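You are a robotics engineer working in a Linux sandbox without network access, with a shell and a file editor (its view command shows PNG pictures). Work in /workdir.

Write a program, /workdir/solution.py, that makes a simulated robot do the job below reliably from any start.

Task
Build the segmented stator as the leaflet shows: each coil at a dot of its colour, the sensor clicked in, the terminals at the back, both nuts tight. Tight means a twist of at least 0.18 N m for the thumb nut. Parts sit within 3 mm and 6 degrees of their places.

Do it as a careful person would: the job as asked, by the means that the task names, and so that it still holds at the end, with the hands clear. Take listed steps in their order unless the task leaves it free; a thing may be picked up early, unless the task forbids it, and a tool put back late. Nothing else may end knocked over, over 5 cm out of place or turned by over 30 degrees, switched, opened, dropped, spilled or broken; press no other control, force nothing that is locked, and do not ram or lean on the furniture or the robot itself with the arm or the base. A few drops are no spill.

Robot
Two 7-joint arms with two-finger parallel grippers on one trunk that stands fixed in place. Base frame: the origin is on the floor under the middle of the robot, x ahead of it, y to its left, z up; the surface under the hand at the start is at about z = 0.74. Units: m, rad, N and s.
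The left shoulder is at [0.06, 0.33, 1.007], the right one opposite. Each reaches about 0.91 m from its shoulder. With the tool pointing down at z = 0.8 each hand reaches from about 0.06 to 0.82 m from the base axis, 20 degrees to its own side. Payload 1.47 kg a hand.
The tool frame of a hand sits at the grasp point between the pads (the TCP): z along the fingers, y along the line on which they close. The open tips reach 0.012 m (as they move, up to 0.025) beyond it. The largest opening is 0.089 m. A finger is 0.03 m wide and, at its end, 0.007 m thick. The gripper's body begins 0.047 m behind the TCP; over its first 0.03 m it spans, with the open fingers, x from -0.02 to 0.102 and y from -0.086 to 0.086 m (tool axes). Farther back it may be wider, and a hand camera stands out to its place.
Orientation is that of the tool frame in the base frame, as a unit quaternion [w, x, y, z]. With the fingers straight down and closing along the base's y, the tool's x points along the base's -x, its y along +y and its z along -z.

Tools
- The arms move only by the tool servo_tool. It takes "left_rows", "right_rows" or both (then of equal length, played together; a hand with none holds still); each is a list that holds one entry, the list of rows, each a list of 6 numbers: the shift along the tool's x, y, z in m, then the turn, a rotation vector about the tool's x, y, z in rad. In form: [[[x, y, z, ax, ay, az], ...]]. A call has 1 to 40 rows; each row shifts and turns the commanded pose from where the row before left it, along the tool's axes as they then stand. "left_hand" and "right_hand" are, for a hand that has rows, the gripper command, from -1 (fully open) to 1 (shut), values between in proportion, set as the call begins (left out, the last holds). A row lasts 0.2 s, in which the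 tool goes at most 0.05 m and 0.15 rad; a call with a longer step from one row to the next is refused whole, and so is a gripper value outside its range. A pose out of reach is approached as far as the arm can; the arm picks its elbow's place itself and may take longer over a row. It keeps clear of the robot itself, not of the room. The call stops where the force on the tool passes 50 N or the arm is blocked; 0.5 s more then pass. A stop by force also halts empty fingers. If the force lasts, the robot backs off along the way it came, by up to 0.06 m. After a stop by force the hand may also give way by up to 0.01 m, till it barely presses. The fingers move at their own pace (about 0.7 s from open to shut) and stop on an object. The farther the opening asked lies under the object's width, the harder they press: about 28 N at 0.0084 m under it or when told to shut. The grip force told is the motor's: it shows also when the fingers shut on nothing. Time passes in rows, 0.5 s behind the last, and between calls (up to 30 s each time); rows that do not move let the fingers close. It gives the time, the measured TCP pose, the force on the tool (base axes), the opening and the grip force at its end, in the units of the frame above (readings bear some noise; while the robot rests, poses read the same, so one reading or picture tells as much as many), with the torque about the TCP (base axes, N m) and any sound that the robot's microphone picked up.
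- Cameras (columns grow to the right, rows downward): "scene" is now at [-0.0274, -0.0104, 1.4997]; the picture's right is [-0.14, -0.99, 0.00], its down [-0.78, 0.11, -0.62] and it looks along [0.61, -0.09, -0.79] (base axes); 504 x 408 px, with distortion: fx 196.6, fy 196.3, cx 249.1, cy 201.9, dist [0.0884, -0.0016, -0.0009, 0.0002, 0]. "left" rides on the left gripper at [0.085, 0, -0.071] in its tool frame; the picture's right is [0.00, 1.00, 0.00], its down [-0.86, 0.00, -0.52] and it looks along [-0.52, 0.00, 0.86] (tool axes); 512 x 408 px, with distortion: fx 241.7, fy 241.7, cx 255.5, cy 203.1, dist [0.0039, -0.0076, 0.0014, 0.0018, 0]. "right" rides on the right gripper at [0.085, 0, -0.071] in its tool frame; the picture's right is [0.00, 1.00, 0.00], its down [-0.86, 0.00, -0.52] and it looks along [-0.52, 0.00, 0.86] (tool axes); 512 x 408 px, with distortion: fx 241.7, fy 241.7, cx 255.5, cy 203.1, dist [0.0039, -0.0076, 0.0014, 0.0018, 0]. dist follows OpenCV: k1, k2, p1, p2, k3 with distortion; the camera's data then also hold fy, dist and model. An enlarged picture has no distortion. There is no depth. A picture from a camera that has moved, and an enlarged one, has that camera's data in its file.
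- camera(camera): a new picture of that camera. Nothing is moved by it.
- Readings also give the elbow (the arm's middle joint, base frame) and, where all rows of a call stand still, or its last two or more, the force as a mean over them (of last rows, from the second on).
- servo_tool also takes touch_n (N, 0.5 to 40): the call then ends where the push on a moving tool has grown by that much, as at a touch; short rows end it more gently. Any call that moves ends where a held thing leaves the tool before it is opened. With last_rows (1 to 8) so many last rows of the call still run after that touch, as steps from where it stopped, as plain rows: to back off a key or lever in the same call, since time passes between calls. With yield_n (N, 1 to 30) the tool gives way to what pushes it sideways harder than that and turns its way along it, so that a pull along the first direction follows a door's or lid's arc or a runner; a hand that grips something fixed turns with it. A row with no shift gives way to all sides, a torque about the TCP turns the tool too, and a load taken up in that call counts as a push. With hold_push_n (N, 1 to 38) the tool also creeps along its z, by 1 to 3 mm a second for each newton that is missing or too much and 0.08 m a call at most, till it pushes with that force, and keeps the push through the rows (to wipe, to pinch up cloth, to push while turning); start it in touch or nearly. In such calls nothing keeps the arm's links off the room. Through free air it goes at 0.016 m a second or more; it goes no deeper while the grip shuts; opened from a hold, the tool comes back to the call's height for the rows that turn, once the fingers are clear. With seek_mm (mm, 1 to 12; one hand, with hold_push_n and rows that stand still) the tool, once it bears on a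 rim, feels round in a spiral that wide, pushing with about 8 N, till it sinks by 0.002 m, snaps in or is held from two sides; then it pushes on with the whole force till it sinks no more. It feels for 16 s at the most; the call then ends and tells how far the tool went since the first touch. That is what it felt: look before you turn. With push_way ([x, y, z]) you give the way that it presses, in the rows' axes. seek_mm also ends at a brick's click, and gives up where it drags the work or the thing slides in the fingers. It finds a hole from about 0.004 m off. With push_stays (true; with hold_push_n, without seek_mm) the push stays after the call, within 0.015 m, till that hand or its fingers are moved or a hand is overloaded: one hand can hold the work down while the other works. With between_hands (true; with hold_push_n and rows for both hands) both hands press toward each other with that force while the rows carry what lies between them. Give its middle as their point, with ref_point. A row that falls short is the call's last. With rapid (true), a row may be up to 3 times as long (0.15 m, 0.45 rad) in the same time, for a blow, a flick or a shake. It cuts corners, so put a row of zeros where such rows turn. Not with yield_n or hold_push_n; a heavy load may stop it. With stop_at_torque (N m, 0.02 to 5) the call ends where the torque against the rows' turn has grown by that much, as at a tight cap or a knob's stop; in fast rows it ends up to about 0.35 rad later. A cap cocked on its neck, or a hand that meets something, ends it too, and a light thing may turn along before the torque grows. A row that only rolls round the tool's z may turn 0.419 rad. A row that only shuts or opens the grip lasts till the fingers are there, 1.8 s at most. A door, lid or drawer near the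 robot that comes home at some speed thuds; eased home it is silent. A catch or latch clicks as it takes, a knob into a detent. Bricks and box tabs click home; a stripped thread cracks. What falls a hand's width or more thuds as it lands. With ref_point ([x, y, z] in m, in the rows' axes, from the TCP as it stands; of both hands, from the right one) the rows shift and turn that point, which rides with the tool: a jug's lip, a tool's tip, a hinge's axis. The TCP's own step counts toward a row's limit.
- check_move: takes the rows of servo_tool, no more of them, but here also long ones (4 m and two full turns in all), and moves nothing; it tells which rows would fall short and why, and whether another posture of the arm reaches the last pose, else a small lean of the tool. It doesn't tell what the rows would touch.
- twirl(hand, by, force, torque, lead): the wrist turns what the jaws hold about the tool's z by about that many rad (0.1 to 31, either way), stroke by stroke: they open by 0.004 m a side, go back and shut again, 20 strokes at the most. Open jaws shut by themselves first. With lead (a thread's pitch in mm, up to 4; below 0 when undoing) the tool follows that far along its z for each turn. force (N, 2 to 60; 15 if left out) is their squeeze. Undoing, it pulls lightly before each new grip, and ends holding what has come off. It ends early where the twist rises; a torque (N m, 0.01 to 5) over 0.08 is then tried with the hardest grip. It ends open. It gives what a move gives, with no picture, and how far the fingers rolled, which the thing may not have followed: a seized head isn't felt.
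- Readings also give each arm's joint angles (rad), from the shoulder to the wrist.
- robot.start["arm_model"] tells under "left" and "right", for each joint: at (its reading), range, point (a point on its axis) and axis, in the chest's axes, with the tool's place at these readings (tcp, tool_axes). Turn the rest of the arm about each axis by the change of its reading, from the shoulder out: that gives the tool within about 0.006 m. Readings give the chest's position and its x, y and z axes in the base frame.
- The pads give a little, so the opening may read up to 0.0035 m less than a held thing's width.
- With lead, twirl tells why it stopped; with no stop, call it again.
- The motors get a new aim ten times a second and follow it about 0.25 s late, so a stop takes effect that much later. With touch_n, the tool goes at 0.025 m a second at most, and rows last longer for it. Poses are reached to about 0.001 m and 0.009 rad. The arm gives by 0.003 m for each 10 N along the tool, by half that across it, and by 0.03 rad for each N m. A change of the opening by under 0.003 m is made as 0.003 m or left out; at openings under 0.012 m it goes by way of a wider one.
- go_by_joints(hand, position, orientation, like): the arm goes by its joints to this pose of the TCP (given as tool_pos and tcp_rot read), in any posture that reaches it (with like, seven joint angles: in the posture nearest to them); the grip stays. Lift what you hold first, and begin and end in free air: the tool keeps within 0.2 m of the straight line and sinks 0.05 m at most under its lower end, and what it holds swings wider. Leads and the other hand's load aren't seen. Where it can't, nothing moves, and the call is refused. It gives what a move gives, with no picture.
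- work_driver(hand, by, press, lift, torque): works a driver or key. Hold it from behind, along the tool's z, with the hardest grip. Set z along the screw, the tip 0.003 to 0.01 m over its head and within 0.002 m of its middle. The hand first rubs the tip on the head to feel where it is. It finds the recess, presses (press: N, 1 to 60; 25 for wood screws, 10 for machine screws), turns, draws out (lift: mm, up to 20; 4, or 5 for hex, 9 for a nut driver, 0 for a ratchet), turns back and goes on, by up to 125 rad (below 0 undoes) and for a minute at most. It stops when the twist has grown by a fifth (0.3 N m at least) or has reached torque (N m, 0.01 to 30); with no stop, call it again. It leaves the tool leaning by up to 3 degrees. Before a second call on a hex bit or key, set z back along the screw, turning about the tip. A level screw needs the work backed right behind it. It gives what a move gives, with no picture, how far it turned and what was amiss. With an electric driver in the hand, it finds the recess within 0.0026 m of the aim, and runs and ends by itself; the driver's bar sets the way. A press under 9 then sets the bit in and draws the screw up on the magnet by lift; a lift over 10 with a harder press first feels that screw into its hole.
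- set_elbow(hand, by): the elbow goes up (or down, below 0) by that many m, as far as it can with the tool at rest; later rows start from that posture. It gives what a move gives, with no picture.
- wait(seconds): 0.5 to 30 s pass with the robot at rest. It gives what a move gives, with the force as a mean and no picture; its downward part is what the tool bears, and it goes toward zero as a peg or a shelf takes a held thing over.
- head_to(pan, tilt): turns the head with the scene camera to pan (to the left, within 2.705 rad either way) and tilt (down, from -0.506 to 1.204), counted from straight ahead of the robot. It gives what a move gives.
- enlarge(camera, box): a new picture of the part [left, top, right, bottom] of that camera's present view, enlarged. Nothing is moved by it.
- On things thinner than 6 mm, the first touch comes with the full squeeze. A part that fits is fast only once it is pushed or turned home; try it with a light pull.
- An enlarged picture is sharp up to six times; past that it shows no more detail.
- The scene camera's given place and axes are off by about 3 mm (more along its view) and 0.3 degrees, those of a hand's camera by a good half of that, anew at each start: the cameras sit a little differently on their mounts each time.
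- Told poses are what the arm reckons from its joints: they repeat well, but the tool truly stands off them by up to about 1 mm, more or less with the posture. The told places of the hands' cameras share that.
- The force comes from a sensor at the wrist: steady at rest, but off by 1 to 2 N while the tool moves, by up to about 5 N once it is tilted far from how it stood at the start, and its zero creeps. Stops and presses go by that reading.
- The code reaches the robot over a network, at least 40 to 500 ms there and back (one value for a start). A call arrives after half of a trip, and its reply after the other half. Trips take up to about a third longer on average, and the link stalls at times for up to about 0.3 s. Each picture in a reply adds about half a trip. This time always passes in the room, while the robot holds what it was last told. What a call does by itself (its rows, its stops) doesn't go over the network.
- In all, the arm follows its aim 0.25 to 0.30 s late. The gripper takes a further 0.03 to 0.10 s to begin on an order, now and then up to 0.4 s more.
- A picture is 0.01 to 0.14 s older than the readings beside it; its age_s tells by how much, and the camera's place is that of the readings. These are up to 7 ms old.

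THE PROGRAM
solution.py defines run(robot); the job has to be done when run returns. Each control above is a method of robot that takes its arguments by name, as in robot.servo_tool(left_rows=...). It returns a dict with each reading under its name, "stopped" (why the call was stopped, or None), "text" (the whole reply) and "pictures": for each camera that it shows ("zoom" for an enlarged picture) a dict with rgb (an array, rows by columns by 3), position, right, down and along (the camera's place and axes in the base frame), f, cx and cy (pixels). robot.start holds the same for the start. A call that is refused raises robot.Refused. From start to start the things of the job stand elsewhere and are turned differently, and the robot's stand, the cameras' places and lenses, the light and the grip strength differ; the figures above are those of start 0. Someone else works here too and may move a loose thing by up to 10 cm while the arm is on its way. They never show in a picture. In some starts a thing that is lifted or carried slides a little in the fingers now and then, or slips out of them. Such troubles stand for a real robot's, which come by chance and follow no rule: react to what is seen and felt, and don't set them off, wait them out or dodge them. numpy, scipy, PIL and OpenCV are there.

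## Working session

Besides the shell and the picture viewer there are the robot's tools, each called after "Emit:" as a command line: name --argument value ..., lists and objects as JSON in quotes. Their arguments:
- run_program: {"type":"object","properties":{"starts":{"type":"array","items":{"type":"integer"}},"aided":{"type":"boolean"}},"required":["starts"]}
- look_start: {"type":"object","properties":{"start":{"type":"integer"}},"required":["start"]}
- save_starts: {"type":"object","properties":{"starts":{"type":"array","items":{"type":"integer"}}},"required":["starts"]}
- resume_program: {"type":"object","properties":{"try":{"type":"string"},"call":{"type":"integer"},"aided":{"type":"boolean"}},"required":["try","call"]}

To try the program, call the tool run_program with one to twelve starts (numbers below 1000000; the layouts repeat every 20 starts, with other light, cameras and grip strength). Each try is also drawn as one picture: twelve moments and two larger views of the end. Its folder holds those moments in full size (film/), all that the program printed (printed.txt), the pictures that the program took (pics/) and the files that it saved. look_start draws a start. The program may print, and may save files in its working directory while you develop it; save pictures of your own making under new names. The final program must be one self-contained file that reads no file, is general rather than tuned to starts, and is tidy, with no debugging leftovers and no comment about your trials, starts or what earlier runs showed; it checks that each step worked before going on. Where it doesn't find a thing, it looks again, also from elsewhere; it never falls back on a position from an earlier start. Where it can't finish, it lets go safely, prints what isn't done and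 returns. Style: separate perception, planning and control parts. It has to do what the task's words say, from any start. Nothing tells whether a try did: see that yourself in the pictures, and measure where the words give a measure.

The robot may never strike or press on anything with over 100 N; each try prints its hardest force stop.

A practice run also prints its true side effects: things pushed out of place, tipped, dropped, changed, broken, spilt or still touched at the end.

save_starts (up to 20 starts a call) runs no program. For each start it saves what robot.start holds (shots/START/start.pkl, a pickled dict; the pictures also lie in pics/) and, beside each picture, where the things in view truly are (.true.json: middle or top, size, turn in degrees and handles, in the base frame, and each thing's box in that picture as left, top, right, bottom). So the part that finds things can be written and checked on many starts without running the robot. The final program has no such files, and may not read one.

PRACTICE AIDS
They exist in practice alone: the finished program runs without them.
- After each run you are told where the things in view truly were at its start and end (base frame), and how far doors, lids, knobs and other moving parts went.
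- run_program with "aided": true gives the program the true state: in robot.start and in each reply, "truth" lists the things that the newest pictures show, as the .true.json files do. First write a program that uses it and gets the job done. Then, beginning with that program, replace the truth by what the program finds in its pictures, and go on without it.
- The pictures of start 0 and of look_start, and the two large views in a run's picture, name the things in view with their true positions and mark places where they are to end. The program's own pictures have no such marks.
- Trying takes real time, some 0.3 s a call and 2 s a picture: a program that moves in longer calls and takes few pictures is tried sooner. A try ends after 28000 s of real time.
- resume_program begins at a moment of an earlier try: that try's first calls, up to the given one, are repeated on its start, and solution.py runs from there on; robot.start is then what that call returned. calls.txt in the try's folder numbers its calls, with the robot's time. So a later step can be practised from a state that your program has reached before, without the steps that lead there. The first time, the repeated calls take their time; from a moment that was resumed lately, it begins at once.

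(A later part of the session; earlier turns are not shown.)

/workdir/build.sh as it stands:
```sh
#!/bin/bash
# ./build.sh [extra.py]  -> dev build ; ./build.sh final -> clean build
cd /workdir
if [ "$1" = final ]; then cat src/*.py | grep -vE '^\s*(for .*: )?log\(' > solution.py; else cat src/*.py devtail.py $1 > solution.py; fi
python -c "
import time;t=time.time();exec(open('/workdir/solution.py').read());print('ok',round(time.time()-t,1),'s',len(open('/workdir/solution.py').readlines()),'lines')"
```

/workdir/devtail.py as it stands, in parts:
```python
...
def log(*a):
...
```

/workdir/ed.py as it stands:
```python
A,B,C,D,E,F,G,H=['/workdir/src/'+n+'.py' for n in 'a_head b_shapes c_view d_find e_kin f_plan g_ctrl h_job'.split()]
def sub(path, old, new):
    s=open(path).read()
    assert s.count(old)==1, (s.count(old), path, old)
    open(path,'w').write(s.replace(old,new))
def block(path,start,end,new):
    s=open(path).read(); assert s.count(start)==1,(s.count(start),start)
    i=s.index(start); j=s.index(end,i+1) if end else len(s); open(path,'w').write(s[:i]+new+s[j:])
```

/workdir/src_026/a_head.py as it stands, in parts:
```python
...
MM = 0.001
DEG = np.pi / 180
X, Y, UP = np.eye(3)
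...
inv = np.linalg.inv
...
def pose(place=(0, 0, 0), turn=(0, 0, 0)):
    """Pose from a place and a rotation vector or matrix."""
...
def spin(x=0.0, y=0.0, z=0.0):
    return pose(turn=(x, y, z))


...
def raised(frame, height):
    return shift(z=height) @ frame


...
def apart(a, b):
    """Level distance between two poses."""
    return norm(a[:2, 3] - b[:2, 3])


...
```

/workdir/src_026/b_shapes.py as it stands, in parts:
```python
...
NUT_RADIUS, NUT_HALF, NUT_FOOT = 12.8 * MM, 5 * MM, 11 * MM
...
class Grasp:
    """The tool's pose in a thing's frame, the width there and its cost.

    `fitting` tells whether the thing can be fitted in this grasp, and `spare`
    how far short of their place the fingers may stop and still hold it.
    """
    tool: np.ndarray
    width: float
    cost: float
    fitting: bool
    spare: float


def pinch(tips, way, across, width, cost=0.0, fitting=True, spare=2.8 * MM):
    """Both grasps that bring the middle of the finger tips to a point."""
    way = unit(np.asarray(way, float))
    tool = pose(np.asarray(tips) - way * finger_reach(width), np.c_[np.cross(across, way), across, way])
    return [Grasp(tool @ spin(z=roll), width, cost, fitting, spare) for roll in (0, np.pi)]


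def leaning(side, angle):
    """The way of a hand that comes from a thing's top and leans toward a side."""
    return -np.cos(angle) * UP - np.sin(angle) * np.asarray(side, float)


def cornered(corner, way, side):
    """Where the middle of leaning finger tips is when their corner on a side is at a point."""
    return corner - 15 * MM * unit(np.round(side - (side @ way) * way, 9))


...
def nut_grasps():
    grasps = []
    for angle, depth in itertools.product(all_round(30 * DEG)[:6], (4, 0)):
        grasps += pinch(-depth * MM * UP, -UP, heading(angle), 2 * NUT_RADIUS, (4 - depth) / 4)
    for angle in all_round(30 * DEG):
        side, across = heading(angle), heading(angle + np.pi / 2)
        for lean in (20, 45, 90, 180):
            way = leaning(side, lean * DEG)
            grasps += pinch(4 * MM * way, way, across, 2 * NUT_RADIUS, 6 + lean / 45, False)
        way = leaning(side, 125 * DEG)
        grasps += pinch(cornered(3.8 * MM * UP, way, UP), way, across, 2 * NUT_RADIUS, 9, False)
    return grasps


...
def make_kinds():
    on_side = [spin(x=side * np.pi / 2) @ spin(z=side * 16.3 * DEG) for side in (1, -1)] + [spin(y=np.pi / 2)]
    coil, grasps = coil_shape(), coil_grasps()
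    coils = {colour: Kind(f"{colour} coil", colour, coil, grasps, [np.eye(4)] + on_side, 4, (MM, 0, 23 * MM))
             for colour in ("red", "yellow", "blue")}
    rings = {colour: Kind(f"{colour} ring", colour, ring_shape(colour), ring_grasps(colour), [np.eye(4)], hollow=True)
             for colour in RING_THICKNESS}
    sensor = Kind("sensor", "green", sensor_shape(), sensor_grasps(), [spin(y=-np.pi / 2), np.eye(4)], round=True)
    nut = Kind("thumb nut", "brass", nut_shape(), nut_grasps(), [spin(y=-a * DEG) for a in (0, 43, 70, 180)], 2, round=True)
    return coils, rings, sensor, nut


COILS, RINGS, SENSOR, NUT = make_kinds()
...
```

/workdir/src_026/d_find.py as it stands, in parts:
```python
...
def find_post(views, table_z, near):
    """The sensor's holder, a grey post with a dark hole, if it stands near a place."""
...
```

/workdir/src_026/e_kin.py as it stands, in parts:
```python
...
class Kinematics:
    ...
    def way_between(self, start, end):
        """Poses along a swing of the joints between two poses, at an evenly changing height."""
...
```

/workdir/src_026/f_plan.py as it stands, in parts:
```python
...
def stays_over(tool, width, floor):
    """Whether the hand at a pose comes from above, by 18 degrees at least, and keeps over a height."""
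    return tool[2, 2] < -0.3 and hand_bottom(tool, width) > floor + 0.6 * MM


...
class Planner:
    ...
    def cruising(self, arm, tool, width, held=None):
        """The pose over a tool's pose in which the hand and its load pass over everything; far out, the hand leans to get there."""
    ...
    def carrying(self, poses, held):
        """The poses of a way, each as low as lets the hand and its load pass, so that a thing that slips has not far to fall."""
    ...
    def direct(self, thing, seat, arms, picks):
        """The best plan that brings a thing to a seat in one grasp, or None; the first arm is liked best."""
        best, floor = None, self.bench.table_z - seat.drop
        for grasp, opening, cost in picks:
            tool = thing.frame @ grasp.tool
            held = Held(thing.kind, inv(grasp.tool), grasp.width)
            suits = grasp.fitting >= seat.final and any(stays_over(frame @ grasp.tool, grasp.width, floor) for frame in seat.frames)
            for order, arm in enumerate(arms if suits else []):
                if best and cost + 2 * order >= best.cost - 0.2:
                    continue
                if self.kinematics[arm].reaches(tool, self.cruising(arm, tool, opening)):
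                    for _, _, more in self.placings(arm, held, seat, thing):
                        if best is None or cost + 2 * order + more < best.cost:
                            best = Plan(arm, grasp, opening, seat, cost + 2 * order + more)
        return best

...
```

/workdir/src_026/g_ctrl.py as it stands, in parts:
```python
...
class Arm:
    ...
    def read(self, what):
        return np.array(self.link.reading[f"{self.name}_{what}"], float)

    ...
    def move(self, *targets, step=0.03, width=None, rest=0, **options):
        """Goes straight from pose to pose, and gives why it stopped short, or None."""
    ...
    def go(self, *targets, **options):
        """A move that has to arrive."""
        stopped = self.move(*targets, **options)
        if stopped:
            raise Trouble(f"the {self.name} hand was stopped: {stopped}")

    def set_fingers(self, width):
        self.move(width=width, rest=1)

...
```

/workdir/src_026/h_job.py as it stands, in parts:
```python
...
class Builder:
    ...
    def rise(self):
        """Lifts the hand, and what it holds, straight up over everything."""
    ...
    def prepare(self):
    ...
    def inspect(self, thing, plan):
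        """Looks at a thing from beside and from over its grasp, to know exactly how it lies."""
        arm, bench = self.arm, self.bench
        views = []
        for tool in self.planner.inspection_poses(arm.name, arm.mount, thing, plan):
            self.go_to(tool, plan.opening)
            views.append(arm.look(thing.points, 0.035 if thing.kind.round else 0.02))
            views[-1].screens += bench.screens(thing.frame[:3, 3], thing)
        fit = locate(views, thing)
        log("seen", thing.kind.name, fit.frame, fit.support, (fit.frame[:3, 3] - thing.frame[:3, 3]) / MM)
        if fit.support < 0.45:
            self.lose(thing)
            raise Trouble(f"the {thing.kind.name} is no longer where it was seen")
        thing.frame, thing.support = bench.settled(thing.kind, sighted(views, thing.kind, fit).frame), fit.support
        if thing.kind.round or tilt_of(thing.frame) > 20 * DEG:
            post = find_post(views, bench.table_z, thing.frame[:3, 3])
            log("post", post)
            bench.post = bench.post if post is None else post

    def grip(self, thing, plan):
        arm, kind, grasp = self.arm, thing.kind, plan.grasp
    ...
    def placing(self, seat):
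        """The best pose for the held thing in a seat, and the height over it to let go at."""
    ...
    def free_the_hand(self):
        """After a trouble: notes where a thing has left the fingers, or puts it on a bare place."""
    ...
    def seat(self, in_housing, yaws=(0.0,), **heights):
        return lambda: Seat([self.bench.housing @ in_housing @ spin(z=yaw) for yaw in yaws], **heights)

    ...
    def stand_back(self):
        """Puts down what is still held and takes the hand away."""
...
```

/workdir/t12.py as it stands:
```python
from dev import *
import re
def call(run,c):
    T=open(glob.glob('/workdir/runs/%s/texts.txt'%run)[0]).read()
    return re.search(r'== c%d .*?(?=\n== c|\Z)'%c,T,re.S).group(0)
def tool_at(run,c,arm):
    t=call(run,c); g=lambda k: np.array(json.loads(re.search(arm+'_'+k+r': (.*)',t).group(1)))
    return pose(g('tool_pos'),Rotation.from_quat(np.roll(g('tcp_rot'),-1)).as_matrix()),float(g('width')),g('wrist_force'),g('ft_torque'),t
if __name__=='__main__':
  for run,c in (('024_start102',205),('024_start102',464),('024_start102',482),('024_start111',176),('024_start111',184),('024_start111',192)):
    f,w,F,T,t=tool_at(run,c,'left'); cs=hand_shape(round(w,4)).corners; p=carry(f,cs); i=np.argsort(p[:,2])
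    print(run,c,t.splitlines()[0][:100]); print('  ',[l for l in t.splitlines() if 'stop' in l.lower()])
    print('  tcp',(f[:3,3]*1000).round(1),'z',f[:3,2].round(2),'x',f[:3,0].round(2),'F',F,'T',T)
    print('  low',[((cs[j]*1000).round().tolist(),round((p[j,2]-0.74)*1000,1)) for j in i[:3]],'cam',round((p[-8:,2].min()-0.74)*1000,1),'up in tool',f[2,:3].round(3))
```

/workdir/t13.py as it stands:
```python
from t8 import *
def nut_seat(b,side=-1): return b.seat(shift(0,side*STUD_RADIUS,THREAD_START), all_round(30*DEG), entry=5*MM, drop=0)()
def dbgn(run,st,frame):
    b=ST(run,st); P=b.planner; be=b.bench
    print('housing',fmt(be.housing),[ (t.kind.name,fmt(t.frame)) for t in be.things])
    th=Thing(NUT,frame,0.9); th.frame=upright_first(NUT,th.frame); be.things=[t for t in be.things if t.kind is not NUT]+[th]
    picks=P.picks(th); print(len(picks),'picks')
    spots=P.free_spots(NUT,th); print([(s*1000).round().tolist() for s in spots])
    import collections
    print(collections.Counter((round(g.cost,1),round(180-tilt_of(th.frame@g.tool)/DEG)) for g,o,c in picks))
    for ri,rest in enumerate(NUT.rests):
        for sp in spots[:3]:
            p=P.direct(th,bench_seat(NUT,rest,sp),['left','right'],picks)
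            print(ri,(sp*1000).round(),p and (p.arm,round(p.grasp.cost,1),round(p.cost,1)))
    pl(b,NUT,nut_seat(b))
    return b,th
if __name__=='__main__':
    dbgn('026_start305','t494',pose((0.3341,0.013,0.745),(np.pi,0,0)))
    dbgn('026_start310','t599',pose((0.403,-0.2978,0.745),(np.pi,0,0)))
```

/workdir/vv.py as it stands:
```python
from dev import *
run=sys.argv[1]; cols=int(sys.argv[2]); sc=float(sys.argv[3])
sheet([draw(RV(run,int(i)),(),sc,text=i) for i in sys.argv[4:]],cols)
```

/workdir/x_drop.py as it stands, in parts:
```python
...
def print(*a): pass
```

```bash
cd /workdir && cat > t14.py <<'EOF'
from t12 import *
for run,c,arm in (('026_start305',454,'right'),('026_start305',455,'right'),('026_start305',456,'right'),('026_start310',580,'right'),('026_start310',581,'right'),('026_start314',516,'left'),('026_start314',517,'left')):
    f,w,F,T,t=tool_at(run,c,arm); print(run,c,(f[:3,3]*1000).round(),round(w*1000,1),t.splitlines()[0][:120],[l for l in t.splitlines() if 'stop' in l.lower() or 'heard' in l])
EOF
python t14.py; cat x_drop.py; grep -n "c5[0-9][0-9]\|c6[0-9][0-9]" runs/026_start314/log.txt | cut -c1-200 | sed -n 1,60p
```

```text
026_start305 454 [336.  49. 772.] 25.6 == c454 servo_tool {'right_rows': 1, 'right_hand': 1.0} []
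026_start305 455 [335.  49. 838.] 25.6 == c455 servo_tool {'right_rows': 4} []
026_start305 456 [336.  49. 837.] 0.0 == c456 servo_tool {'right_rows': 9} ['stopped in row 1 (right hand): the held thing left the tool; the commanded pose is now the measured one']
026_start310 580 [ 421. -262.  772.] 26.0 == c580 servo_tool {'right_rows': 1, 'right_hand': 1.0} []
026_start310 581 [ 422. -262.  838.] 0.0 == c581 servo_tool {'right_rows': 4} ['stopped in row 4 (right hand): the held thing left the tool; the commanded pose is now the measured one']
026_start314 516 [ 265. -310.  773.] 25.3 == c516 servo_tool {'left_rows': 1, 'left_hand': 1.0} []
026_start314 517 [ 266. -309.  846.] 0.0 == c517 servo_tool {'left_rows': 4} ['stopped in row 4 (left hand): the held thing left the tool; the commanded pose is now the measured one']
_rng=np.random.default_rng(int(abs(hash(_os.getcwd()))%1e6))
P_DROP={'coil':0.45,'ring':0.8,'sensor':0.9,'nut':0.8}
_put=Builder.put; _dropped=set()
def _put_drop(self,seat):
    arm=self.arm; held=arm.held; key=len(self.bench.seated)
    if seat.final and key not in _dropped:
        _dropped.add(key)
        if _rng.random()<P_DROP[held.kind.name.split()[-1]]:
            frame,_=self.placing(seat)
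            poses=arm.kinematics.way_between(arm.aim,self.cruising(frame@inv(held.in_tool),held.width))
            k=int(_rng.integers(0,len(poses)))
            poses[k]=poses[k]@spin(*(_rng.normal(size=3)*0.07))
            arm.go(*poses[:k+1],step=0.048)
            log('DROP',held.kind.name,k,len(poses),arm.pose@held.in_tool)
            arm.move(*poses[k+1:k+3],step=0.048,width=held.width+0.02,rest=1)
            arm.set_fingers(0)
    return _put(self,seat)
Builder.put=_put_drop
def run(robot):
    b=Builder(robot); failed=[]
    b.prepare()
    for n,f in b.steps():
        log('STEP',n,b)
        try: f()
        except Trouble as t:
            log('FAILED',t); failed.append(n)
            if 'ring' in n or len(failed)>2: break
    b.stand_back(); _print('failed:',failed)
_print=print
def print(*a): pass
184:[934 c500 v98] put [0.0, 0.0] height 0.00 left 0.35 [-1.9, 0.1, -0.7] [-0.57, 0.38]
185:[994 c501 v98] twirl 20 <[495.8, -144.8, 868.1] y-53.1 t179.7> None fingers rolled: 15.882 strokes: 6
186:[994 c502 v99] nut 56.23 1.00
187:[1054 c503 v99] twirl 18.38 <[495.8, -144.9, 866.9] y-43.6 t179.4> None fingers rolled: 15.708 strokes: 6
188:[1054 c504 v100] nut 53.53 1.00
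189:[1054 c504 v100] STATE right_thumb_nut
190:[1076 c512 v102] seen thumb nut <[265.3, -309.0, 751.1] y-35.8 t0.8> 1.00 [-2.17, -1.35, -2.7]
191:[1076 c512 v102] post <[266.8, -304.5, 765.0] y0.0 t0.0>
192:[1093 c516 v102] grip thumb nut left 0.00 0.00 left -0.03 width 25.30 [-0.4, -0.4, 0.7] [1.19, 0.92, 0.1, 1.24, -0.08, 0.98, 1.73]
193:[1095 c517 v102] TROUBLE the thumb nut has left the fingers
194:[1131 c536 v110] found thumb nut <[269.0, -315.1, 753.8] y125.0 t44.5> 0.96 [0.2701, -0.3133, 0.753]
195:[1141 c541 v112] seen thumb nut <[269.5, -316.0, 753.7] y123.0 t44.1> 1.00 [0.45, -0.89, -0.17]
196:[1141 c541 v112] post None
197:[1148 c542 v112] late [0.25, 1.54, -0.26]
198:[1150 c543 v112] then [0.35, 1.34, -0.26]
199:[1156 c546 v112] grip thumb nut right 1.00 1.07 left -0.42 width 25.90 [0.1, 0.3, 0.3] [-0.19, 0.14, -0.19, 2.63, 0.49, 1.1, -2.92]
200:[1162 c548 v112] late [-0.01, 1.98, -0.62]
201:[1163 c549 v112] then [0.09, 1.68, -0.52]
202:[1164 c551 v113] held 0.8611 [-2.32, 0.89, 0.25] [0.93, 0.42, 0.01] 25.90 [0.06, 0.0, 0.07, 2.28, 0.0, 0.87, -3.0]
203:[1164 c551 v113] dots 3 [0.71, -0.27, 0.01] 0.03 0.06
204:[1164 c551 v113] TROUBLE the thumb nut can't be put in place as it is held
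205:[1169 c554 v114] held 0.92 [0.04, 0.04, -0.05] [1.04, -0.25, -0.01] 25.90 [0.1, -0.07, 0.22, 2.7, 0.06, 0.5, -2.87]
206:[1172 c556 v114] put [0.0, 0.0] height 0.00 left 0.01 [0.1, 0.1, 0.3] [0.57, 1.19]
207:[1184 c563 v116] seen thumb nut <[387.6, -218.6, 750.0] y3.3 t3.6> 1.00 [-2.42, 1.39, -1.88]
208:[1184 c563 v116] post None
209:[1198 c567 v116] grip thumb nut right 0.00 0.00 left -0.42 width 25.30 [-0.4, -0.2, 0.9] [0.32, 0.03, -0.02, 2.66, 0.11, 0.48, -2.78]
210:[1203 c571 v117] held 0.8365 [-1.31, 1.17, -0.05] [0.6, -0.17, 0.01] 25.30 [0.21, 0.0, -0.08, 2.29, 0.0, 0.85, -2.49]
211:[1206 c573 v117] put [0.0, 0.0] height 0.00 left 1.91 [0.2, 0.1, 0.2] [0.76, 0.27]
212:[1269 c574 v117] twirl 20 <[494.9, -277.0, 866.9] y-36.9 t178.9> None fingers rolled: 20.001 strokes: 7
213:[1269 c575 v118] nut 55.79 0.8872
214:[1330 c576 v118] twirl 15.65 <[494.8, -276.8, 864.4] y-42.1 t178.4> None fingers rolled: 15.656 strokes: 6
215:[1330 c577 v119] nut 53.28 0.8881
216:[1330 c577 v119] STATE tightening_the_right_nut
217:[1356 c578 v119] twirl 12 <[494.5, -278.0, 863.4] y-18.9 t177.9> it turns too hard, or the strokes slip, at about 0.23 N m fingers rolled: 3.299 strokes: 3
218:[1370 c579 v119] twirl 12 <[494.8, -278.0, 863.4] y-43.6 t178.1> the twist at the wrist rose to the torque asked for fingers rolled: 0.471 strokes: 2
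219:[1370 c580 v120] nut 52.56 0.8806
220:[1370 c580 v120] STATE tightening_the_left_nut
221:[1411 c584 v120] twirl 12 <[495.6, -145.1, 862.7] y143.1 t179.6> it turns too hard, or the strokes slip, at about 0.22 N m fingers rolled: 4.52 strokes: 4
222:[1426 c585 v120] twirl 12 <[495.8, -144.9, 862.5] y90.0 t179.8> the twist at the wrist rose to the torque asked for fingers rolled: 0.646 strokes: 2
223:[1426 c586 v121] nut 53.32 0.99
224:[1426 c586 v121] STATE checking_the_right_nut
225:[1445 c590 v121] twirl 12 <[495.3, -276.9, 863.5] y90.0 t179.8> the twist at the wrist rose to the torque asked for fingers rolled: 0.017 strokes: 2
226:[1445 c591 v122] nut 52.27 0.98
```

```bash
cd /workdir && python - <<'EOF'
from ed import *
sub(B,'''        way = leaning(side, 125 * DEG)
        grasps += pinch(cornered(3.8 * MM * UP, way, UP), way, across, 2 * NUT_RADIUS, 9, False)
''','''        for lean, cost in ((110, 8), (120, 9)):
            way = leaning(side, lean * DEG)
            grasps += pinch(cornered(3.6 * MM * UP + 2.5 * MM * -side, way, UP), way, across, 2 * NUT_RADIUS, cost, False, 1.5 * MM)
''')
sub(B,'for a in (0, 43, 70, 180)]','for a in (0, 43, 65, 75, 90, 180)]')
sub(F,'''    width: float

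    @property
    def sag(self):''','''    width: float

    def __post_init__(self):
        """A round thing's frame is rolled so that the fingers close along its y and come from the side of its x."""
        if self.kind.round:
            side = np.cross(self.in_tool[1, :3], UP)
            side *= -1 if side @ self.in_tool[2, :3] > 0.1 else 1
            self.in_tool = self.in_tool @ spin(z=np.arctan2(side[1], side[0]))

    @property
    def sag(self):''')
sub(F,'''            suits = grasp.fitting >= seat.final and any(stays_over(frame @ grasp.tool, grasp.width, floor) for frame in seat.frames)''',
'''            suits = grasp.fitting >= seat.final and any(stays_over(frame @ inv(held.in_tool), grasp.width, floor) for frame in seat.frames)''')
EOF
./build.sh && cat dev.py | head -40 && python t13.py
```

```text
ok 0.7 s 2331 lines
import glob,pickle,time,json,sys
exec(''.join(open(f).read() for f in sorted(glob.glob('/workdir/src/*.py'))+['/workdir/devtail.py']))
np.set_printoptions(precision=4, suppress=True, linewidth=170)
_s=pickle.load(open('/workdir/shots/0/start.pkl','rb'))
MOUNT0=inv(pose(_s['right_tool_pos'],DOWN[:3,:3]))@camera_pose(_s['pictures']['right'])
eR=np.load('/workdir/my/eR.npy'); eL=np.load('/workdir/my/eL.npy')
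CR=pose(eR[5:8],eR[8:11]); CL=pose(eL[5:8],eL[8:11]); H0=level(eR[:3],eR[3])
KINDS={k.name:k for k in ALL_KINDS}
def V(p,c=np.eye(4),w=0.0888,g=1.0):
    if isinstance(p,str): p=pickle.load(open('/workdir/runs/'+p+'.pkl','rb'))
    return View(p,MOUNT0,w,c,g)
def RV(run,i):
    d=pickle.load(open(sorted(glob.glob('/workdir/runs/*%s'%run))[-1]+'/v%d.pkl'%i,'rb'))
    v=View(d['pic'],d['mount'],d['width'],d['correction'],d['gains']); v.d=d; return v
def draw(v,items=(),scale=1.0,crop=None,creases=False,text=None):
    """items: (shape,frame) or point arrays"""
    im=cv2.resize(np.clip(v.rgb[...,::-1],0,255).astype(np.uint8),None,fx=scale,fy=scale,interpolation=cv2.INTER_CUBIC)
    allp=[]
    for it in items:
        px=outline(v,it[0],it[1],creases)[1] if isinstance(it,tuple) else v.project(np.atleast_2d(it))
        for u in px: cv2.circle(im,tuple(np.round(((u+0.5)*scale-0.5)*16).astype(int).tolist()),8,(0,255,0),-1,cv2.LINE_AA,4)
        allp.append(px)
    if crop:
        c=((np.vstack(allp).min(0)+np.vstack(allp).max(0))/2+0.5)*scale if len(allp) and len(np.vstack(allp)) else np.array(im.shape[1::-1])/2
        im=cv2.getRectSubPix(im,(crop,crop),tuple(np.round(c).tolist()))
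    if text is not None: cv2.putText(im,str(text),(4,16),0,0.55,(255,0,255),2)
    return im
def sheet(ims,cols,name='/workdir/my/a.png'):
    h=max(i.shape[0] for i in ims); w=max(i.shape[1] for i in ims)
    ims=[cv2.copyMakeBorder(i,0,h-i.shape[0],0,w-i.shape[1],0) for i in ims]
    while len(ims)%cols: ims.append(ims[0]*0)
    cv2.imwrite(name,np.vstack([np.hstack(ims[i:i+cols]) for i in range(0,len(ims),cols)]))
def show(f): return _fmt(f.frame), round(float(f.support),2)
fmt=_fmt
housing <[544.4, -60.5, 787.3] y0.2 t0.0> []
21 picks
[[445.0, -85.0, 739.0], [330.0, -60.0, 739.0], [430.0, -180.0, 739.0], [325.0, -130.0, 739.0], [455.0, 65.0, 739.0], [345.0, -193.0, 739.0], [402.0, -49.0, 750.0]]
Counter({(10.0, 0): 12, (8, 70): 5, (9, 60): 4})
0 [445. -85. 739.] None
0 [330. -60. 739.] None
0 [ 430. -180.  739.] None
1 [445. -85. 739.] None
1 [330. -60. 739.] None
1 [ 430. -180.  739.] None
2 [445. -85. 739.] None
2 [330. -60. 739.] ('left', 8, np.float64(9.1))
2 [ 430. -180.  739.] ('left', 8, np.float64(9.5))
3 [445. -85. 739.] None
3 [330. -60. 739.] ('left', 8, np.float64(8.8))
3 [ 430. -180.  739.] ('left', 8, np.float64(8.8))
4 [445. -85. 739.] None
4 [330. -60. 739.] ('left', 8, np.float64(8.1))
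4 [ 430. -180.  739.] ('left', 8, np.float64(8.1))
5 [445. -85. 739.] ('left', 8, np.float64(8.0))
5 [330. -60. 739.] ('left', 8, np.float64(8.0))
5 [ 430. -180.  739.] ('left', 8, np.float64(8.0))
thumb nut <[334.1, 13.0, 745.0] y0.0 t180.0> right 8 9.1 False <[330.0, -60.0, 753.0] y0.0 t65.0> 7 tool tilt 70 3.6 s
housing <[646.1, -159.9, 788.0] y-0.1 t0.0> []
47 picks
[[545.0, -160.0, 740.0], [425.0, -160.0, 740.0], [545.0, -280.0, 740.0], [430.0, -90.0, 740.0], [505.0, -40.0, 740.0], [422.0, -262.0, 740.0], [555.0, -38.0, 740.0]]
Counter({(10.0, 0): 24, (9, 60): 12, (8, 70): 11})
0 [ 545. -160.  740.] None
0 [ 425. -160.  740.] None
0 [ 545. -280.  740.] None
1 [ 545. -160.  740.] None
1 [ 425. -160.  740.] None
1 [ 545. -280.  740.] None
2 [ 545. -160.  740.] None
2 [ 425. -160.  740.] ('left', 8, np.float64(9.1))
2 [ 545. -280.  740.] ('right', 8, np.float64(11.1))
3 [ 545. -160.  740.] None
3 [ 425. -160.  740.] ('left', 8, np.float64(8.8))
3 [ 545. -280.  740.] ('right', 8, np.float64(10.8))
4 [ 545. -160.  740.] None
4 [ 425. -160.  740.] ('left', 8, np.float64(8.1))
4 [ 545. -280.  740.] ('left', 8, np.float64(8.1))
5 [ 545. -160.  740.] ('left', 8, np.float64(8.0))
5 [ 425. -160.  740.] ('left', 8, np.float64(8.0))
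5 [ 545. -280.  740.] ('left', 8, np.float64(8.0))
thumb nut <[403.0, -297.8, 745.0] y0.0 t180.0> right 8 9.1 False <[425.0, -160.0, 753.7] y0.0 t65.0> 7 tool tilt 70 3.8 s
```

```bash
cd /workdir && python - <<'EOF'
from ed import *
sub(H,'''            post = find_post(views, bench.table_z, thing.frame[:3, 3])
            log("post", post)
            bench.post = bench.post if post is None else post
''','''            post = find_post(views, bench.table_z, thing.frame[:3, 3])
            log("post", post)
            if post is not None and (thing.kind is SENSOR or apart(post, thing.frame) > 12 * MM):
                bench.post = post
''')
EOF
cat > x_many.py <<'EOF'
_rng=np.random.default_rng(int(_time.time()))
class Enough(Exception): pass
_put=Builder.put; _left=[0]
def _put_drop(self,seat):
    arm=self.arm; held=arm.held
    if not seat.final: return _put(self,seat)
    frame,_=self.placing(seat)
    if _left[0]==0:
        _put(self,seat); raise Enough()
    _left[0]-=1
    self.rise()
    way=self.carry_way(frame@inv(held.in_tool)) if hasattr(self,'carry_way') else self.planner.carrying([arm.aim]+arm.kinematics.way_between(arm.aim,self.cruising(frame@inv(held.in_tool),held.width)),held)
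    k=0 if _rng.random()<0.3 else int(_rng.integers(0,len(way)-1))
    way[k]=way[k]@spin(*(_rng.normal(size=3)*0.07))
    arm.go(*way[:k+1],step=0.048)
    log('DROP',held.kind.name,k,len(way),arm.pose@held.in_tool)
    arm.move(*way[k+1:k+3] if k else [raised(arm.aim,0.005)],step=0.048,width=held.width+0.008,rest=1)
    arm.set_fingers(0)
    return _put(self,seat)
Builder.put=_put_drop
MOVES=60
def run(robot):
    b=Builder(robot); failed=[]
    b.prepare()
    steps=dict(b.steps())
    for n,count in TESTS:
        log('STEP',n,b); _left[0]=count
        try: steps[n]()
        except Enough: log('DONE',n)
        except Trouble as t:
            log('FAILED',n,count-_left[0],t); failed.append(n)
        try: b.free_the_hand()
        except Trouble as t: log('FAILED aside',t)
    b.stand_back(); _print('failed:',failed)
_print=print
def print(*a): pass
EOF
echo "TESTS=[('left thumb nut',5),('right thumb nut',4),('sensor',3)]" | cat x_many.py - > x_now.py; ./build.sh x_now.py
```

```text
(no output)
```

Emit:
run_program --starts '[102,111]' --aided true

```text
start 102: the program ran to its end; ended at 1534 s after 776 calls; force stops 0; side effects: sg nut0 on the floor; sg sensor on the floor; picture: runs/027_start102/film.png
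truly, at the start (base frame, m): red coil segment middle [0.412, 0.385, 0.77], turned -7.0 degrees; red coil segment middle [0.405, 0.328, 0.77], turned -4.0 degrees; yellow coil segment middle [0.467, 0.378, 0.77], turned -10.0 degrees; yellow coil segment middle [0.46, 0.321, 0.77], turned -7.0 degrees; blue coil segment middle [0.523, 0.372, 0.77], turned -13.0 degrees; blue coil segment middle [0.516, 0.314, 0.77], turned -10.0 degrees; red coil segment middle [0.398, 0.27, 0.77], turned -1.0 degrees; red coil segment middle [0.391, 0.213, 0.77], turned 2.0 degrees; yellow coil segment middle [0.453, 0.263, 0.77], turned -4.0 degrees; yellow coil segment middle [0.446, 0.206, 0.77], turned -1.0 degrees; blue coil segment middle [0.509, 0.257, 0.77], turned -7.0 degrees; blue coil segment middle [0.502, 0.199, 0.77], turned -4.0 degrees; black bus ring middle [0.428, -0.241, 0.756], turned -93.0 degrees; red bus ring middle [0.405, -0.504, 0.762], turned -136.0 degrees; yellow bus ring middle [0.681, -0.222, 0.763], turned -13.0 degrees; blue bus ring middle [0.632, -0.464, 0.763], turned -25.0 degrees
truly, at the end (base frame, m): red coil segment middle [0.412, 0.385, 0.77], turned -7.0 degrees; red coil segment middle [0.405, 0.328, 0.77], turned -4.0 degrees; yellow coil segment middle [0.467, 0.378, 0.77], turned -10.0 degrees; yellow coil segment middle [0.46, 0.321, 0.77], turned -7.0 degrees; blue coil segment middle [0.523, 0.372, 0.77], turned -13.0 degrees; blue coil segment middle [0.516, 0.314, 0.77], turned -10.0 degrees; red coil segment middle [0.398, 0.27, 0.77], turned -1.0 degrees; red coil segment middle [0.391, 0.213, 0.77], turned 2.0 degrees; yellow coil segment middle [0.453, 0.263, 0.77], turned -4.0 degrees; yellow coil segment middle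 [0.446, 0.206, 0.77], turned -1.0 degrees; blue coil segment middle [0.509, 0.257, 0.77], turned -7.0 degrees; blue coil segment middle [0.502, 0.199, 0.77], turned -4.0 degrees; black bus ring middle [0.428, -0.241, 0.756], turned -93.0 degrees; red bus ring middle [0.405, -0.504, 0.762], turned -136.0 degrees; yellow bus ring middle [0.681, -0.222, 0.763], turned -13.0 degrees; blue bus ring middle [0.632, -0.464, 0.763], turned -25.0 degrees
failed: ['left thumb nut', 'right thumb nut', 'sensor']

start 111: the program ran to its end; ended at 1100 s after 591 calls; force stops 0; side effects: none; picture: runs/027_start111/film.png
truly, at the start (base frame, m): red coil segment middle [0.246, 0.224, 0.77], turned 5.0 degrees; red coil segment middle [0.251, 0.166, 0.77], turned 8.0 degrees; yellow coil segment middle [0.302, 0.228, 0.77], turned 2.0 degrees; yellow coil segment middle [0.307, 0.171, 0.77], turned 5.0 degrees; blue coil segment middle [0.358, 0.233, 0.77], turned -1.0 degrees; blue coil segment middle [0.362, 0.175, 0.77], turned 2.0 degrees; red coil segment middle [0.255, 0.108, 0.77], turned 11.0 degrees; red coil segment middle [0.26, 0.05, 0.77], turned 14.0 degrees; yellow coil segment middle [0.311, 0.113, 0.77], turned 8.0 degrees; yellow coil segment middle [0.316, 0.055, 0.77], turned 11.0 degrees; blue coil segment middle [0.367, 0.117, 0.77], turned 5.0 degrees; blue coil segment middle [0.372, 0.059, 0.77], turned 8.0 degrees; black bus ring middle [0.344, -0.375, 0.756], turned -98.0 degrees; red bus ring middle [0.262, -0.595, 0.762], turned 137.0 degrees; yellow bus ring middle [0.528, -0.375, 0.768], turned -88.0 degrees; blue bus ring middle [0.544, -0.654, 0.763], turned 67.0 degrees
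truly, at the end (base frame, m): red coil segment middle [0.246, 0.224, 0.77], turned 5.0 degrees; red coil segment middle [0.251, 0.166, 0.77], turned 8.0 degrees; yellow coil segment middle [0.302, 0.228, 0.77], turned 2.0 degrees; yellow coil segment middle [0.307, 0.171, 0.77], turned 5.0 degrees; blue coil segment middle [0.358, 0.233, 0.77], turned -1.0 degrees; blue coil segment middle [0.362, 0.175, 0.77], turned 2.0 degrees; red coil segment middle [0.255, 0.108, 0.77], turned 11.0 degrees; red coil segment middle [0.26, 0.05, 0.77], turned 14.0 degrees; yellow coil segment middle [0.311, 0.113, 0.77], turned 8.0 degrees; yellow coil segment middle [0.316, 0.055, 0.77], turned 11.0 degrees; blue coil segment middle [0.367, 0.117, 0.77], turned 5.0 degrees; blue coil segment middle [0.372, 0.059, 0.77], turned 8.0 degrees; black bus ring middle [0.344, -0.375, 0.756], turned -98.0 degrees; red bus ring middle [0.262, -0.595, 0.762], turned 137.0 degrees; yellow bus ring middle [0.528, -0.375, 0.768], turned -88.0 degrees; blue bus ring middle [0.544, -0.654, 0.763], turned 67.0 degrees
failed: ['right thumb nut', 'sensor']
```

```bash
cd /workdir && for r in runs/027_*; do echo == $r; grep -E "DROP|found|TROUBLE|FAILED|DONE|grip|seen" $r/log.txt | sed -E 's/thumb nut/nut/; s/(width [0-9.]+).*/\1/' | cut -c1-130; done
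```

```text
== runs/027_start102
[125 c62 v24] seen nut <[363.0, 116.4, 750.4] y28.2 t0.1> 1.00 [-1.15, -0.07, -2.35]
[138 c66 v24] grip nut left 0.00 0.00 left 0.53 width 25.90
[141 c68 v24] DROP nut 0 10 <[361.7, 117.2, 816.8] y105.6 t5.2>
[145 c70 v24] TROUBLE the nut has left the fingers
[190 c96 v36] found nut <[350.7, -124.2, 751.5] y-146.2 t1.2> 1.00 [0.3475, -0.1343, 0.7499]
[376 c191 v82] seen nut <[350.4, -123.8, 750.0] y-145.0 t0.7> 1.00 [-0.34, 0.48, -1.49]
[386 c195 v82] grip nut left 0.00 0.00 left 0.16 width 25.90
[391 c197 v82] DROP nut 9 12 <[564.5, 18.6, 865.3] y85.9 t4.5>
[393 c199 v82] TROUBLE the nut has left the fingers
[420 c216 v90] found nut <[637.6, -21.2, 780.7] y164.3 t106.3> 0.92 [0.6367, -0.0211, 0.7839]
[420 c216 v90] TROUBLE no hand has room to take the nut
[456 c232 v98] found nut <[637.8, -21.2, 780.6] y164.2 t106.3> 0.8750 [0.6376, -0.0212, 0.7839]
[456 c232 v98] TROUBLE no hand has room to take the nut
[490 c248 v106] found nut <[637.9, -21.1, 780.6] y164.3 t106.2> 0.92 [0.6378, -0.0212, 0.7819]
[510 c256 v110] TROUBLE no hand has room to take the nut
[540 c272 v118] found nut <[637.6, -20.9, 780.5] y164.3 t106.4> 0.92 [0.6379, -0.0211, 0.7839]
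[540 c272 v118] TROUBLE no hand has room to take the nut
[540 c272 v118] FAILED left nut 2 the thumb nut could not be fitted (the thumb nut has left the fingers, no hand has room to take 
[576 c288 v126] found nut <[637.8, -21.3, 780.4] y164.3 t106.2> 0.8595 [0.6376, -0.0209, 0.7839]
[576 c288 v126] TROUBLE no hand has room to take the nut
[610 c304 v134] found nut <[637.7, -21.1, 780.7] y164.1 t106.6> 0.8984 [0.6378, -0.0213, 0.7839]
[610 c304 v134] TROUBLE no hand has room to take the nut
[644 c320 v142] found nut <[637.7, -21.3, 780.6] y164.0 t106.3> 0.8625 [0.6377, -0.0211, 0.7819]
[644 c320 v142] TROUBLE no hand has room to take the nut
[678 c336 v150] found nut <[637.7, -21.3, 780.6] y163.9 t106.0> 0.8778 [0.6377, -0.0213, 0.7839]
[678 c336 v150] TROUBLE no hand has room to take the nut
[678 c336 v150] FAILED right nut 0 the thumb nut could not be fitted (no hand has room to take the thumb nut)
[690 c341 v152] seen sensor <[345.4, -34.2, 746.0] y87.5 t91.5> 0.93 [-0.69, 0.03, -3.54]
[705 c345 v152] grip sensor left 1.00 1.42 left 0.12 width 14.00
[709 c347 v152] DROP sensor 8 34 <[395.7, -26.3, 814.7] y23.3 t82.3>
[712 c349 v152] TROUBLE the sensor has left the fingers
[914 c457 v204] TROUBLE no sensor was found
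[1118 c563 v256] TROUBLE no sensor was found
[1322 c669 v308] TROUBLE no sensor was found
[1528 c775 v360] TROUBLE no sensor was found
[1528 c775 v360] FAILED sensor 1 the sensor could not be fitted (the sensor has left the fingers, no sensor was found)
== runs/027_start111
[119 c62 v24] seen nut <[329.2, -59.7, 754.3] y49.3 t0.7> 1.00 [0.64, 1.07, 1.46]
[130 c66 v24] grip nut left 0.00 0.00 left -0.92 width 25.60
[132 c68 v24] DROP nut 0 6 <[327.7, -58.3, 853.9] y114.1 t5.6>
[135 c70 v24] TROUBLE the nut has left the fingers
[162 c88 v32] found nut <[306.9, -11.4, 745.4] y-119.0 t178.4> 0.91 [0.308, -0.0141, 0.7459]
[170 c92 v34] seen nut <[306.9, -11.6, 745.8] y-34.2 t177.2> 0.95 [0.03, -0.19, 0.36]
[185 c96 v34] grip nut left 8 9.78 left 0.7152 width 25.60
[191 c99 v34] TROUBLE the left hand did not get to [ 0.252 -0.151  0.879]
[213 c110 v37] seen nut <[243.4, -125.4, 751.6] y2.2 t100.5> 0.24 [3.44, 4.65, -2.02]
[213 c110 v37] TROUBLE the nut is no longer where it was seen
[244 c128 v45] found nut <[227.3, -217.2, 751.5] y137.8 t0.5> 0.8143 [0.228, -0.214, 0.7519]
[262 c136 v49] found nut <[251.6, -116.4, 751.6] y-162.8 t0.6> 0.99 [0.246, -0.112, 0.7499]
[269 c140 v51] seen nut <[251.5, -115.9, 750.6] y-4.0 t0.3> 1.00 [-0.06, 0.49, -0.98]
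[280 c144 v51] grip nut right 0.00 0.00 left -0.04 width 26.00
[284 c146 v51] DROP nut 6 9 <[403.6, -90.1, 865.0] y-148.2 t4.5>
[286 c148 v51] TROUBLE the nut has left the fingers
[312 c165 v59] found nut <[421.3, -35.4, 753.5] y78.5 t90.3> 0.94 [0.4237, -0.035, 0.7522]
[321 c169 v61] seen nut <[421.4, -35.3, 753.8] y79.7 t89.1> 0.94 [0.11, 0.04, 0.36]
[331 c173 v61] grip nut right 8.00 8.25 left 0.8598 width 25.60
[352 c187 v64] seen nut <[321.5, -261.2, 754.0] y90.7 t45.6> 0.8980 [1.48, -1.21, 1.38]
[364 c191 v64] grip nut right 1.00 1.00 left 0.08 width 25.20
[367 c193 v64] DROP nut 2 10 <[337.6, -251.6, 861.3] y-66.4 t39.5>
[370 c195 v64] TROUBLE the nut has left the fingers
[396 c213 v72] found nut <[309.3, -228.8, 748.4] y-91.9 t162.8> 0.8765 [0.3113, -0.2306, 0.7482]
[410 c219 v74] seen nut <[308.2, -228.4, 748.4] y-79.9 t162.0> 0.93 [-1.12, 0.39, -0.3]
[423 c223 v74] grip nut left 8 9.12 left -0.05 width 26.00
[450 c235 v77] seen nut <[244.2, -122.3, 751.5] y48.4 t46.2> 1.00 [4.16, 7.68, -2.08]
[460 c239 v77] grip nut left 7.00 7.44 left -0.51 width 25.20
[478 c251 v80] seen nut <[240.0, -128.6, 750.6] y33.6 t1.5> 1.00 [-0.05, 1.4, -0.34]
[488 c255 v80] grip nut left 0.00 0.00 left 0.12 width 25.60
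[492 c257 v80] DROP nut 4 9 <[344.4, -126.1, 854.4] y45.9 t6.8>
[494 c259 v80] TROUBLE the nut has left the fingers
[518 c275 v88] found nut <[364.8, -137.4, 764.7] y107.5 t41.5> 0.92 [0.3633, -0.1345, 0.7639]
[527 c280 v90] seen nut <[226.5, -217.0, 750.6] y0.2 t0.9> 0.99 [-0.76, 0.13, -0.88]
[536 c284 v90] grip nut left 0.00 0.00 left -0.32 width 25.20
[538 c286 v90] DROP nut 0 11 <[228.6, -217.3, 817.0] y-130.3 t4.9>
[540 c288 v90] TROUBLE the nut has left the fingers
[572 c307 v98] found nut <[230.8, -217.8, 751.4] y109.4 t0.1> 0.90 [0.2341, -0.2231, 0.7459]
[585 c313 v100] seen nut <[229.6, -217.7, 750.4] y115.2 t0.2> 1.00 [-1.11, 0.11, -1.06]
[594 c317 v100] grip nut left 0.00 0.00 left 0.05 width 26.00
[601 c323 v101] DONE left nut
[618 c336 v104] seen nut <[239.9, -123.9, 749.9] y-176.2 t0.9> 0.97 [-0.07, 1.11, -1.04]
[629 c340 v104] grip nut left 0.00 0.00 left 0.38 width 25.20
[632 c342 v104] DROP nut 2 10 <[279.4, -156.4, 829.4] y-14.0 t2.7>
[634 c344 v104] TROUBLE the nut has left the fingers
[661 c362 v111] found nut <[253.8, -94.0, 745.3] y-165.9 t178.1> 0.90 [0.255, -0.0962, 0.7479]
[671 c367 v113] seen nut <[253.1, -94.0, 743.7] y-36.2 t179.6> 0.91 [-0.66, 0.04, -1.62]
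[684 c370 v113] TROUBLE the fingers met something 3 mm over their place at the nut
[696 c373 v113] TROUBLE the left hand did not get to [ 0.224 -0.03   0.894]
[702 c377 v115] seen nut <[253.9, -93.5, 744.4] y6.8 t0.9> 0.93 [0.8, 0.43, -0.55]
[711 c381 v115] grip nut left 0.00 0.00 left -0.73 width 26.00
[714 c383 v115] DROP nut 1 10 <[264.3, -108.1, 829.0] y55.6 t5.0>
[716 c385 v115] TROUBLE the nut has left the fingers
[742 c402 v123] found nut <[220.3, -65.0, 751.1] y73.1 t0.3> 0.99 [0.2225, -0.0661, 0.7499]
[752 c407 v125] seen nut <[220.1, -64.4, 750.6] y73.6 t0.7> 1.00 [-0.14, 0.61, -0.56]
[762 c411 v125] grip nut left 0.00 0.00 left -0.50 width 26.00
[766 c413 v125] DROP nut 8 11 <[410.2, -214.0, 864.3] y57.4 t5.5>
[769 c415 v125] TROUBLE the nut has left the fingers
[794 c431 v133] found nut <[328.6, -384.5, 750.0] y67.5 t178.1> 0.91 [0.327, -0.3849, 0.7419]
[794 c431 v133] TROUBLE no hand has room to take the nut
[825 c447 v141] found nut <[364.6, -137.3, 764.5] y107.5 t41.4> 0.93 [0.3628, -0.1334, 0.7659]
[825 c447 v141] TROUBLE no hand has room to take the nut
[857 c463 v149] found nut <[364.6, -137.3, 764.4] y106.9 t41.6> 0.94 [0.3626, -0.1333, 0.7679]
[857 c463 v149] TROUBLE no hand has room to take the nut
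[888 c479 v157] found nut <[364.6, -137.3, 764.7] y107.0 t41.6> 0.92 [0.3626, -0.1333, 0.7679]
[888 c479 v157] TROUBLE no hand has room to take the nut
[888 c479 v157] FAILED right nut 3 the thumb nut could not be fitted (the thumb nut has left the fingers, the fingers met somethin
[903 c485 v159] seen sensor <[200.3, -170.9, 747.7] y-22.0 t91.9> 1.00 [-2.01, 0.29, -2.05]
[916 c489 v159] grip sensor right 1.00 1.42 left 0.26 width 14.00
[921 c491 v159] DROP sensor 7 36 <[226.6, -159.7, 816.7] y34.5 t82.1>
[923 c493 v159] TROUBLE the sensor has left the fingers
[951 c511 v167] found sensor <[213.9, -42.9, 747.2] y-157.3 t90.2> 0.94 [0.2141, -0.0441, 0.7482]
[960 c516 v169] seen sensor <[212.9, -43.2, 745.6] y25.8 t90.5> 0.91 [-0.96, -0.25, -1.65]
[970 c520 v169] grip sensor right 1.00 1.42 left 0.03 width 14.00
[975 c522 v169] DROP sensor 12 16 <[396.9, -172.6, 868.5] y175.7 t12.7>
[978 c524 v169] TROUBLE the sensor has left the fingers
[1008 c542 v177] found sensor <[488.8, -147.6, 763.6] y-155.5 t178.6> 0.53 [0.4866, -0.1474, 0.7702]
[1008 c542 v177] TROUBLE no hand has room to take the sensor
[1036 c558 v185] found sensor <[488.7, -147.6, 763.4] y152.0 t178.7> 0.54 [0.4868, -0.1496, 0.7682]
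[1036 c558 v185] TROUBLE no hand has room to take the sensor
[1066 c574 v193] found sensor <[488.8, -147.7, 763.5] y176.2 t178.5> 0.56 [0.4867, -0.1496, 0.7682]
[1066 c574 v193] TROUBLE no hand has room to take the sensor
[1095 c590 v201] found sensor <[488.8, -147.7, 763.5] y-173.3 t178.9> 0.53 [0.4868, -0.1497, 0.7682]
[1095 c590 v201] TROUBLE no hand has room to take the sensor
[1095 c590 v201] FAILED sensor 2 the sensor could not be fitted (the sensor has left the fingers, no hand has room to take the sen
```

```bash
cd /workdir && ls runs | awk -F_ '{print $1}' | uniq -c | tr '\n' ' '; python - <<'EOF'
import glob,re,collections
g=collections.Counter(); s=collections.Counter()
for r in sorted(glob.glob('/workdir/runs/0*')):
    try: L=open(r+'/log.txt').read()
    except: continue
    if 'DROP' in L: continue
    for k in re.findall(r'\] grip (?:\w+ )?(coil|ring|sensor|nut)',L): g[k]+=1
    for k in re.findall(r'TROUBLE the (?:\w+ )?(coil|ring|sensor|nut) has left',L): s[k]+=1
print(g,s)
EOF
python vv.py 027_start111 4 0.8 112 113 114 115
```

```text
      1 002       1 003       1 004       1 005       1 006       1 007       4 008       8 009       1 010       1 011       1 012       1 013       1 014       1 015       1 016       1 017       1 018       1 019       2 020       4 021       4 022       2 023       2 024       4 025       8 026       2 027 Counter({'coil': 243, 'ring': 88, 'nut': 32, 'sensor': 23}) Counter({'ring': 10, 'coil': 7, 'nut': 3, 'sensor': 1})
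```

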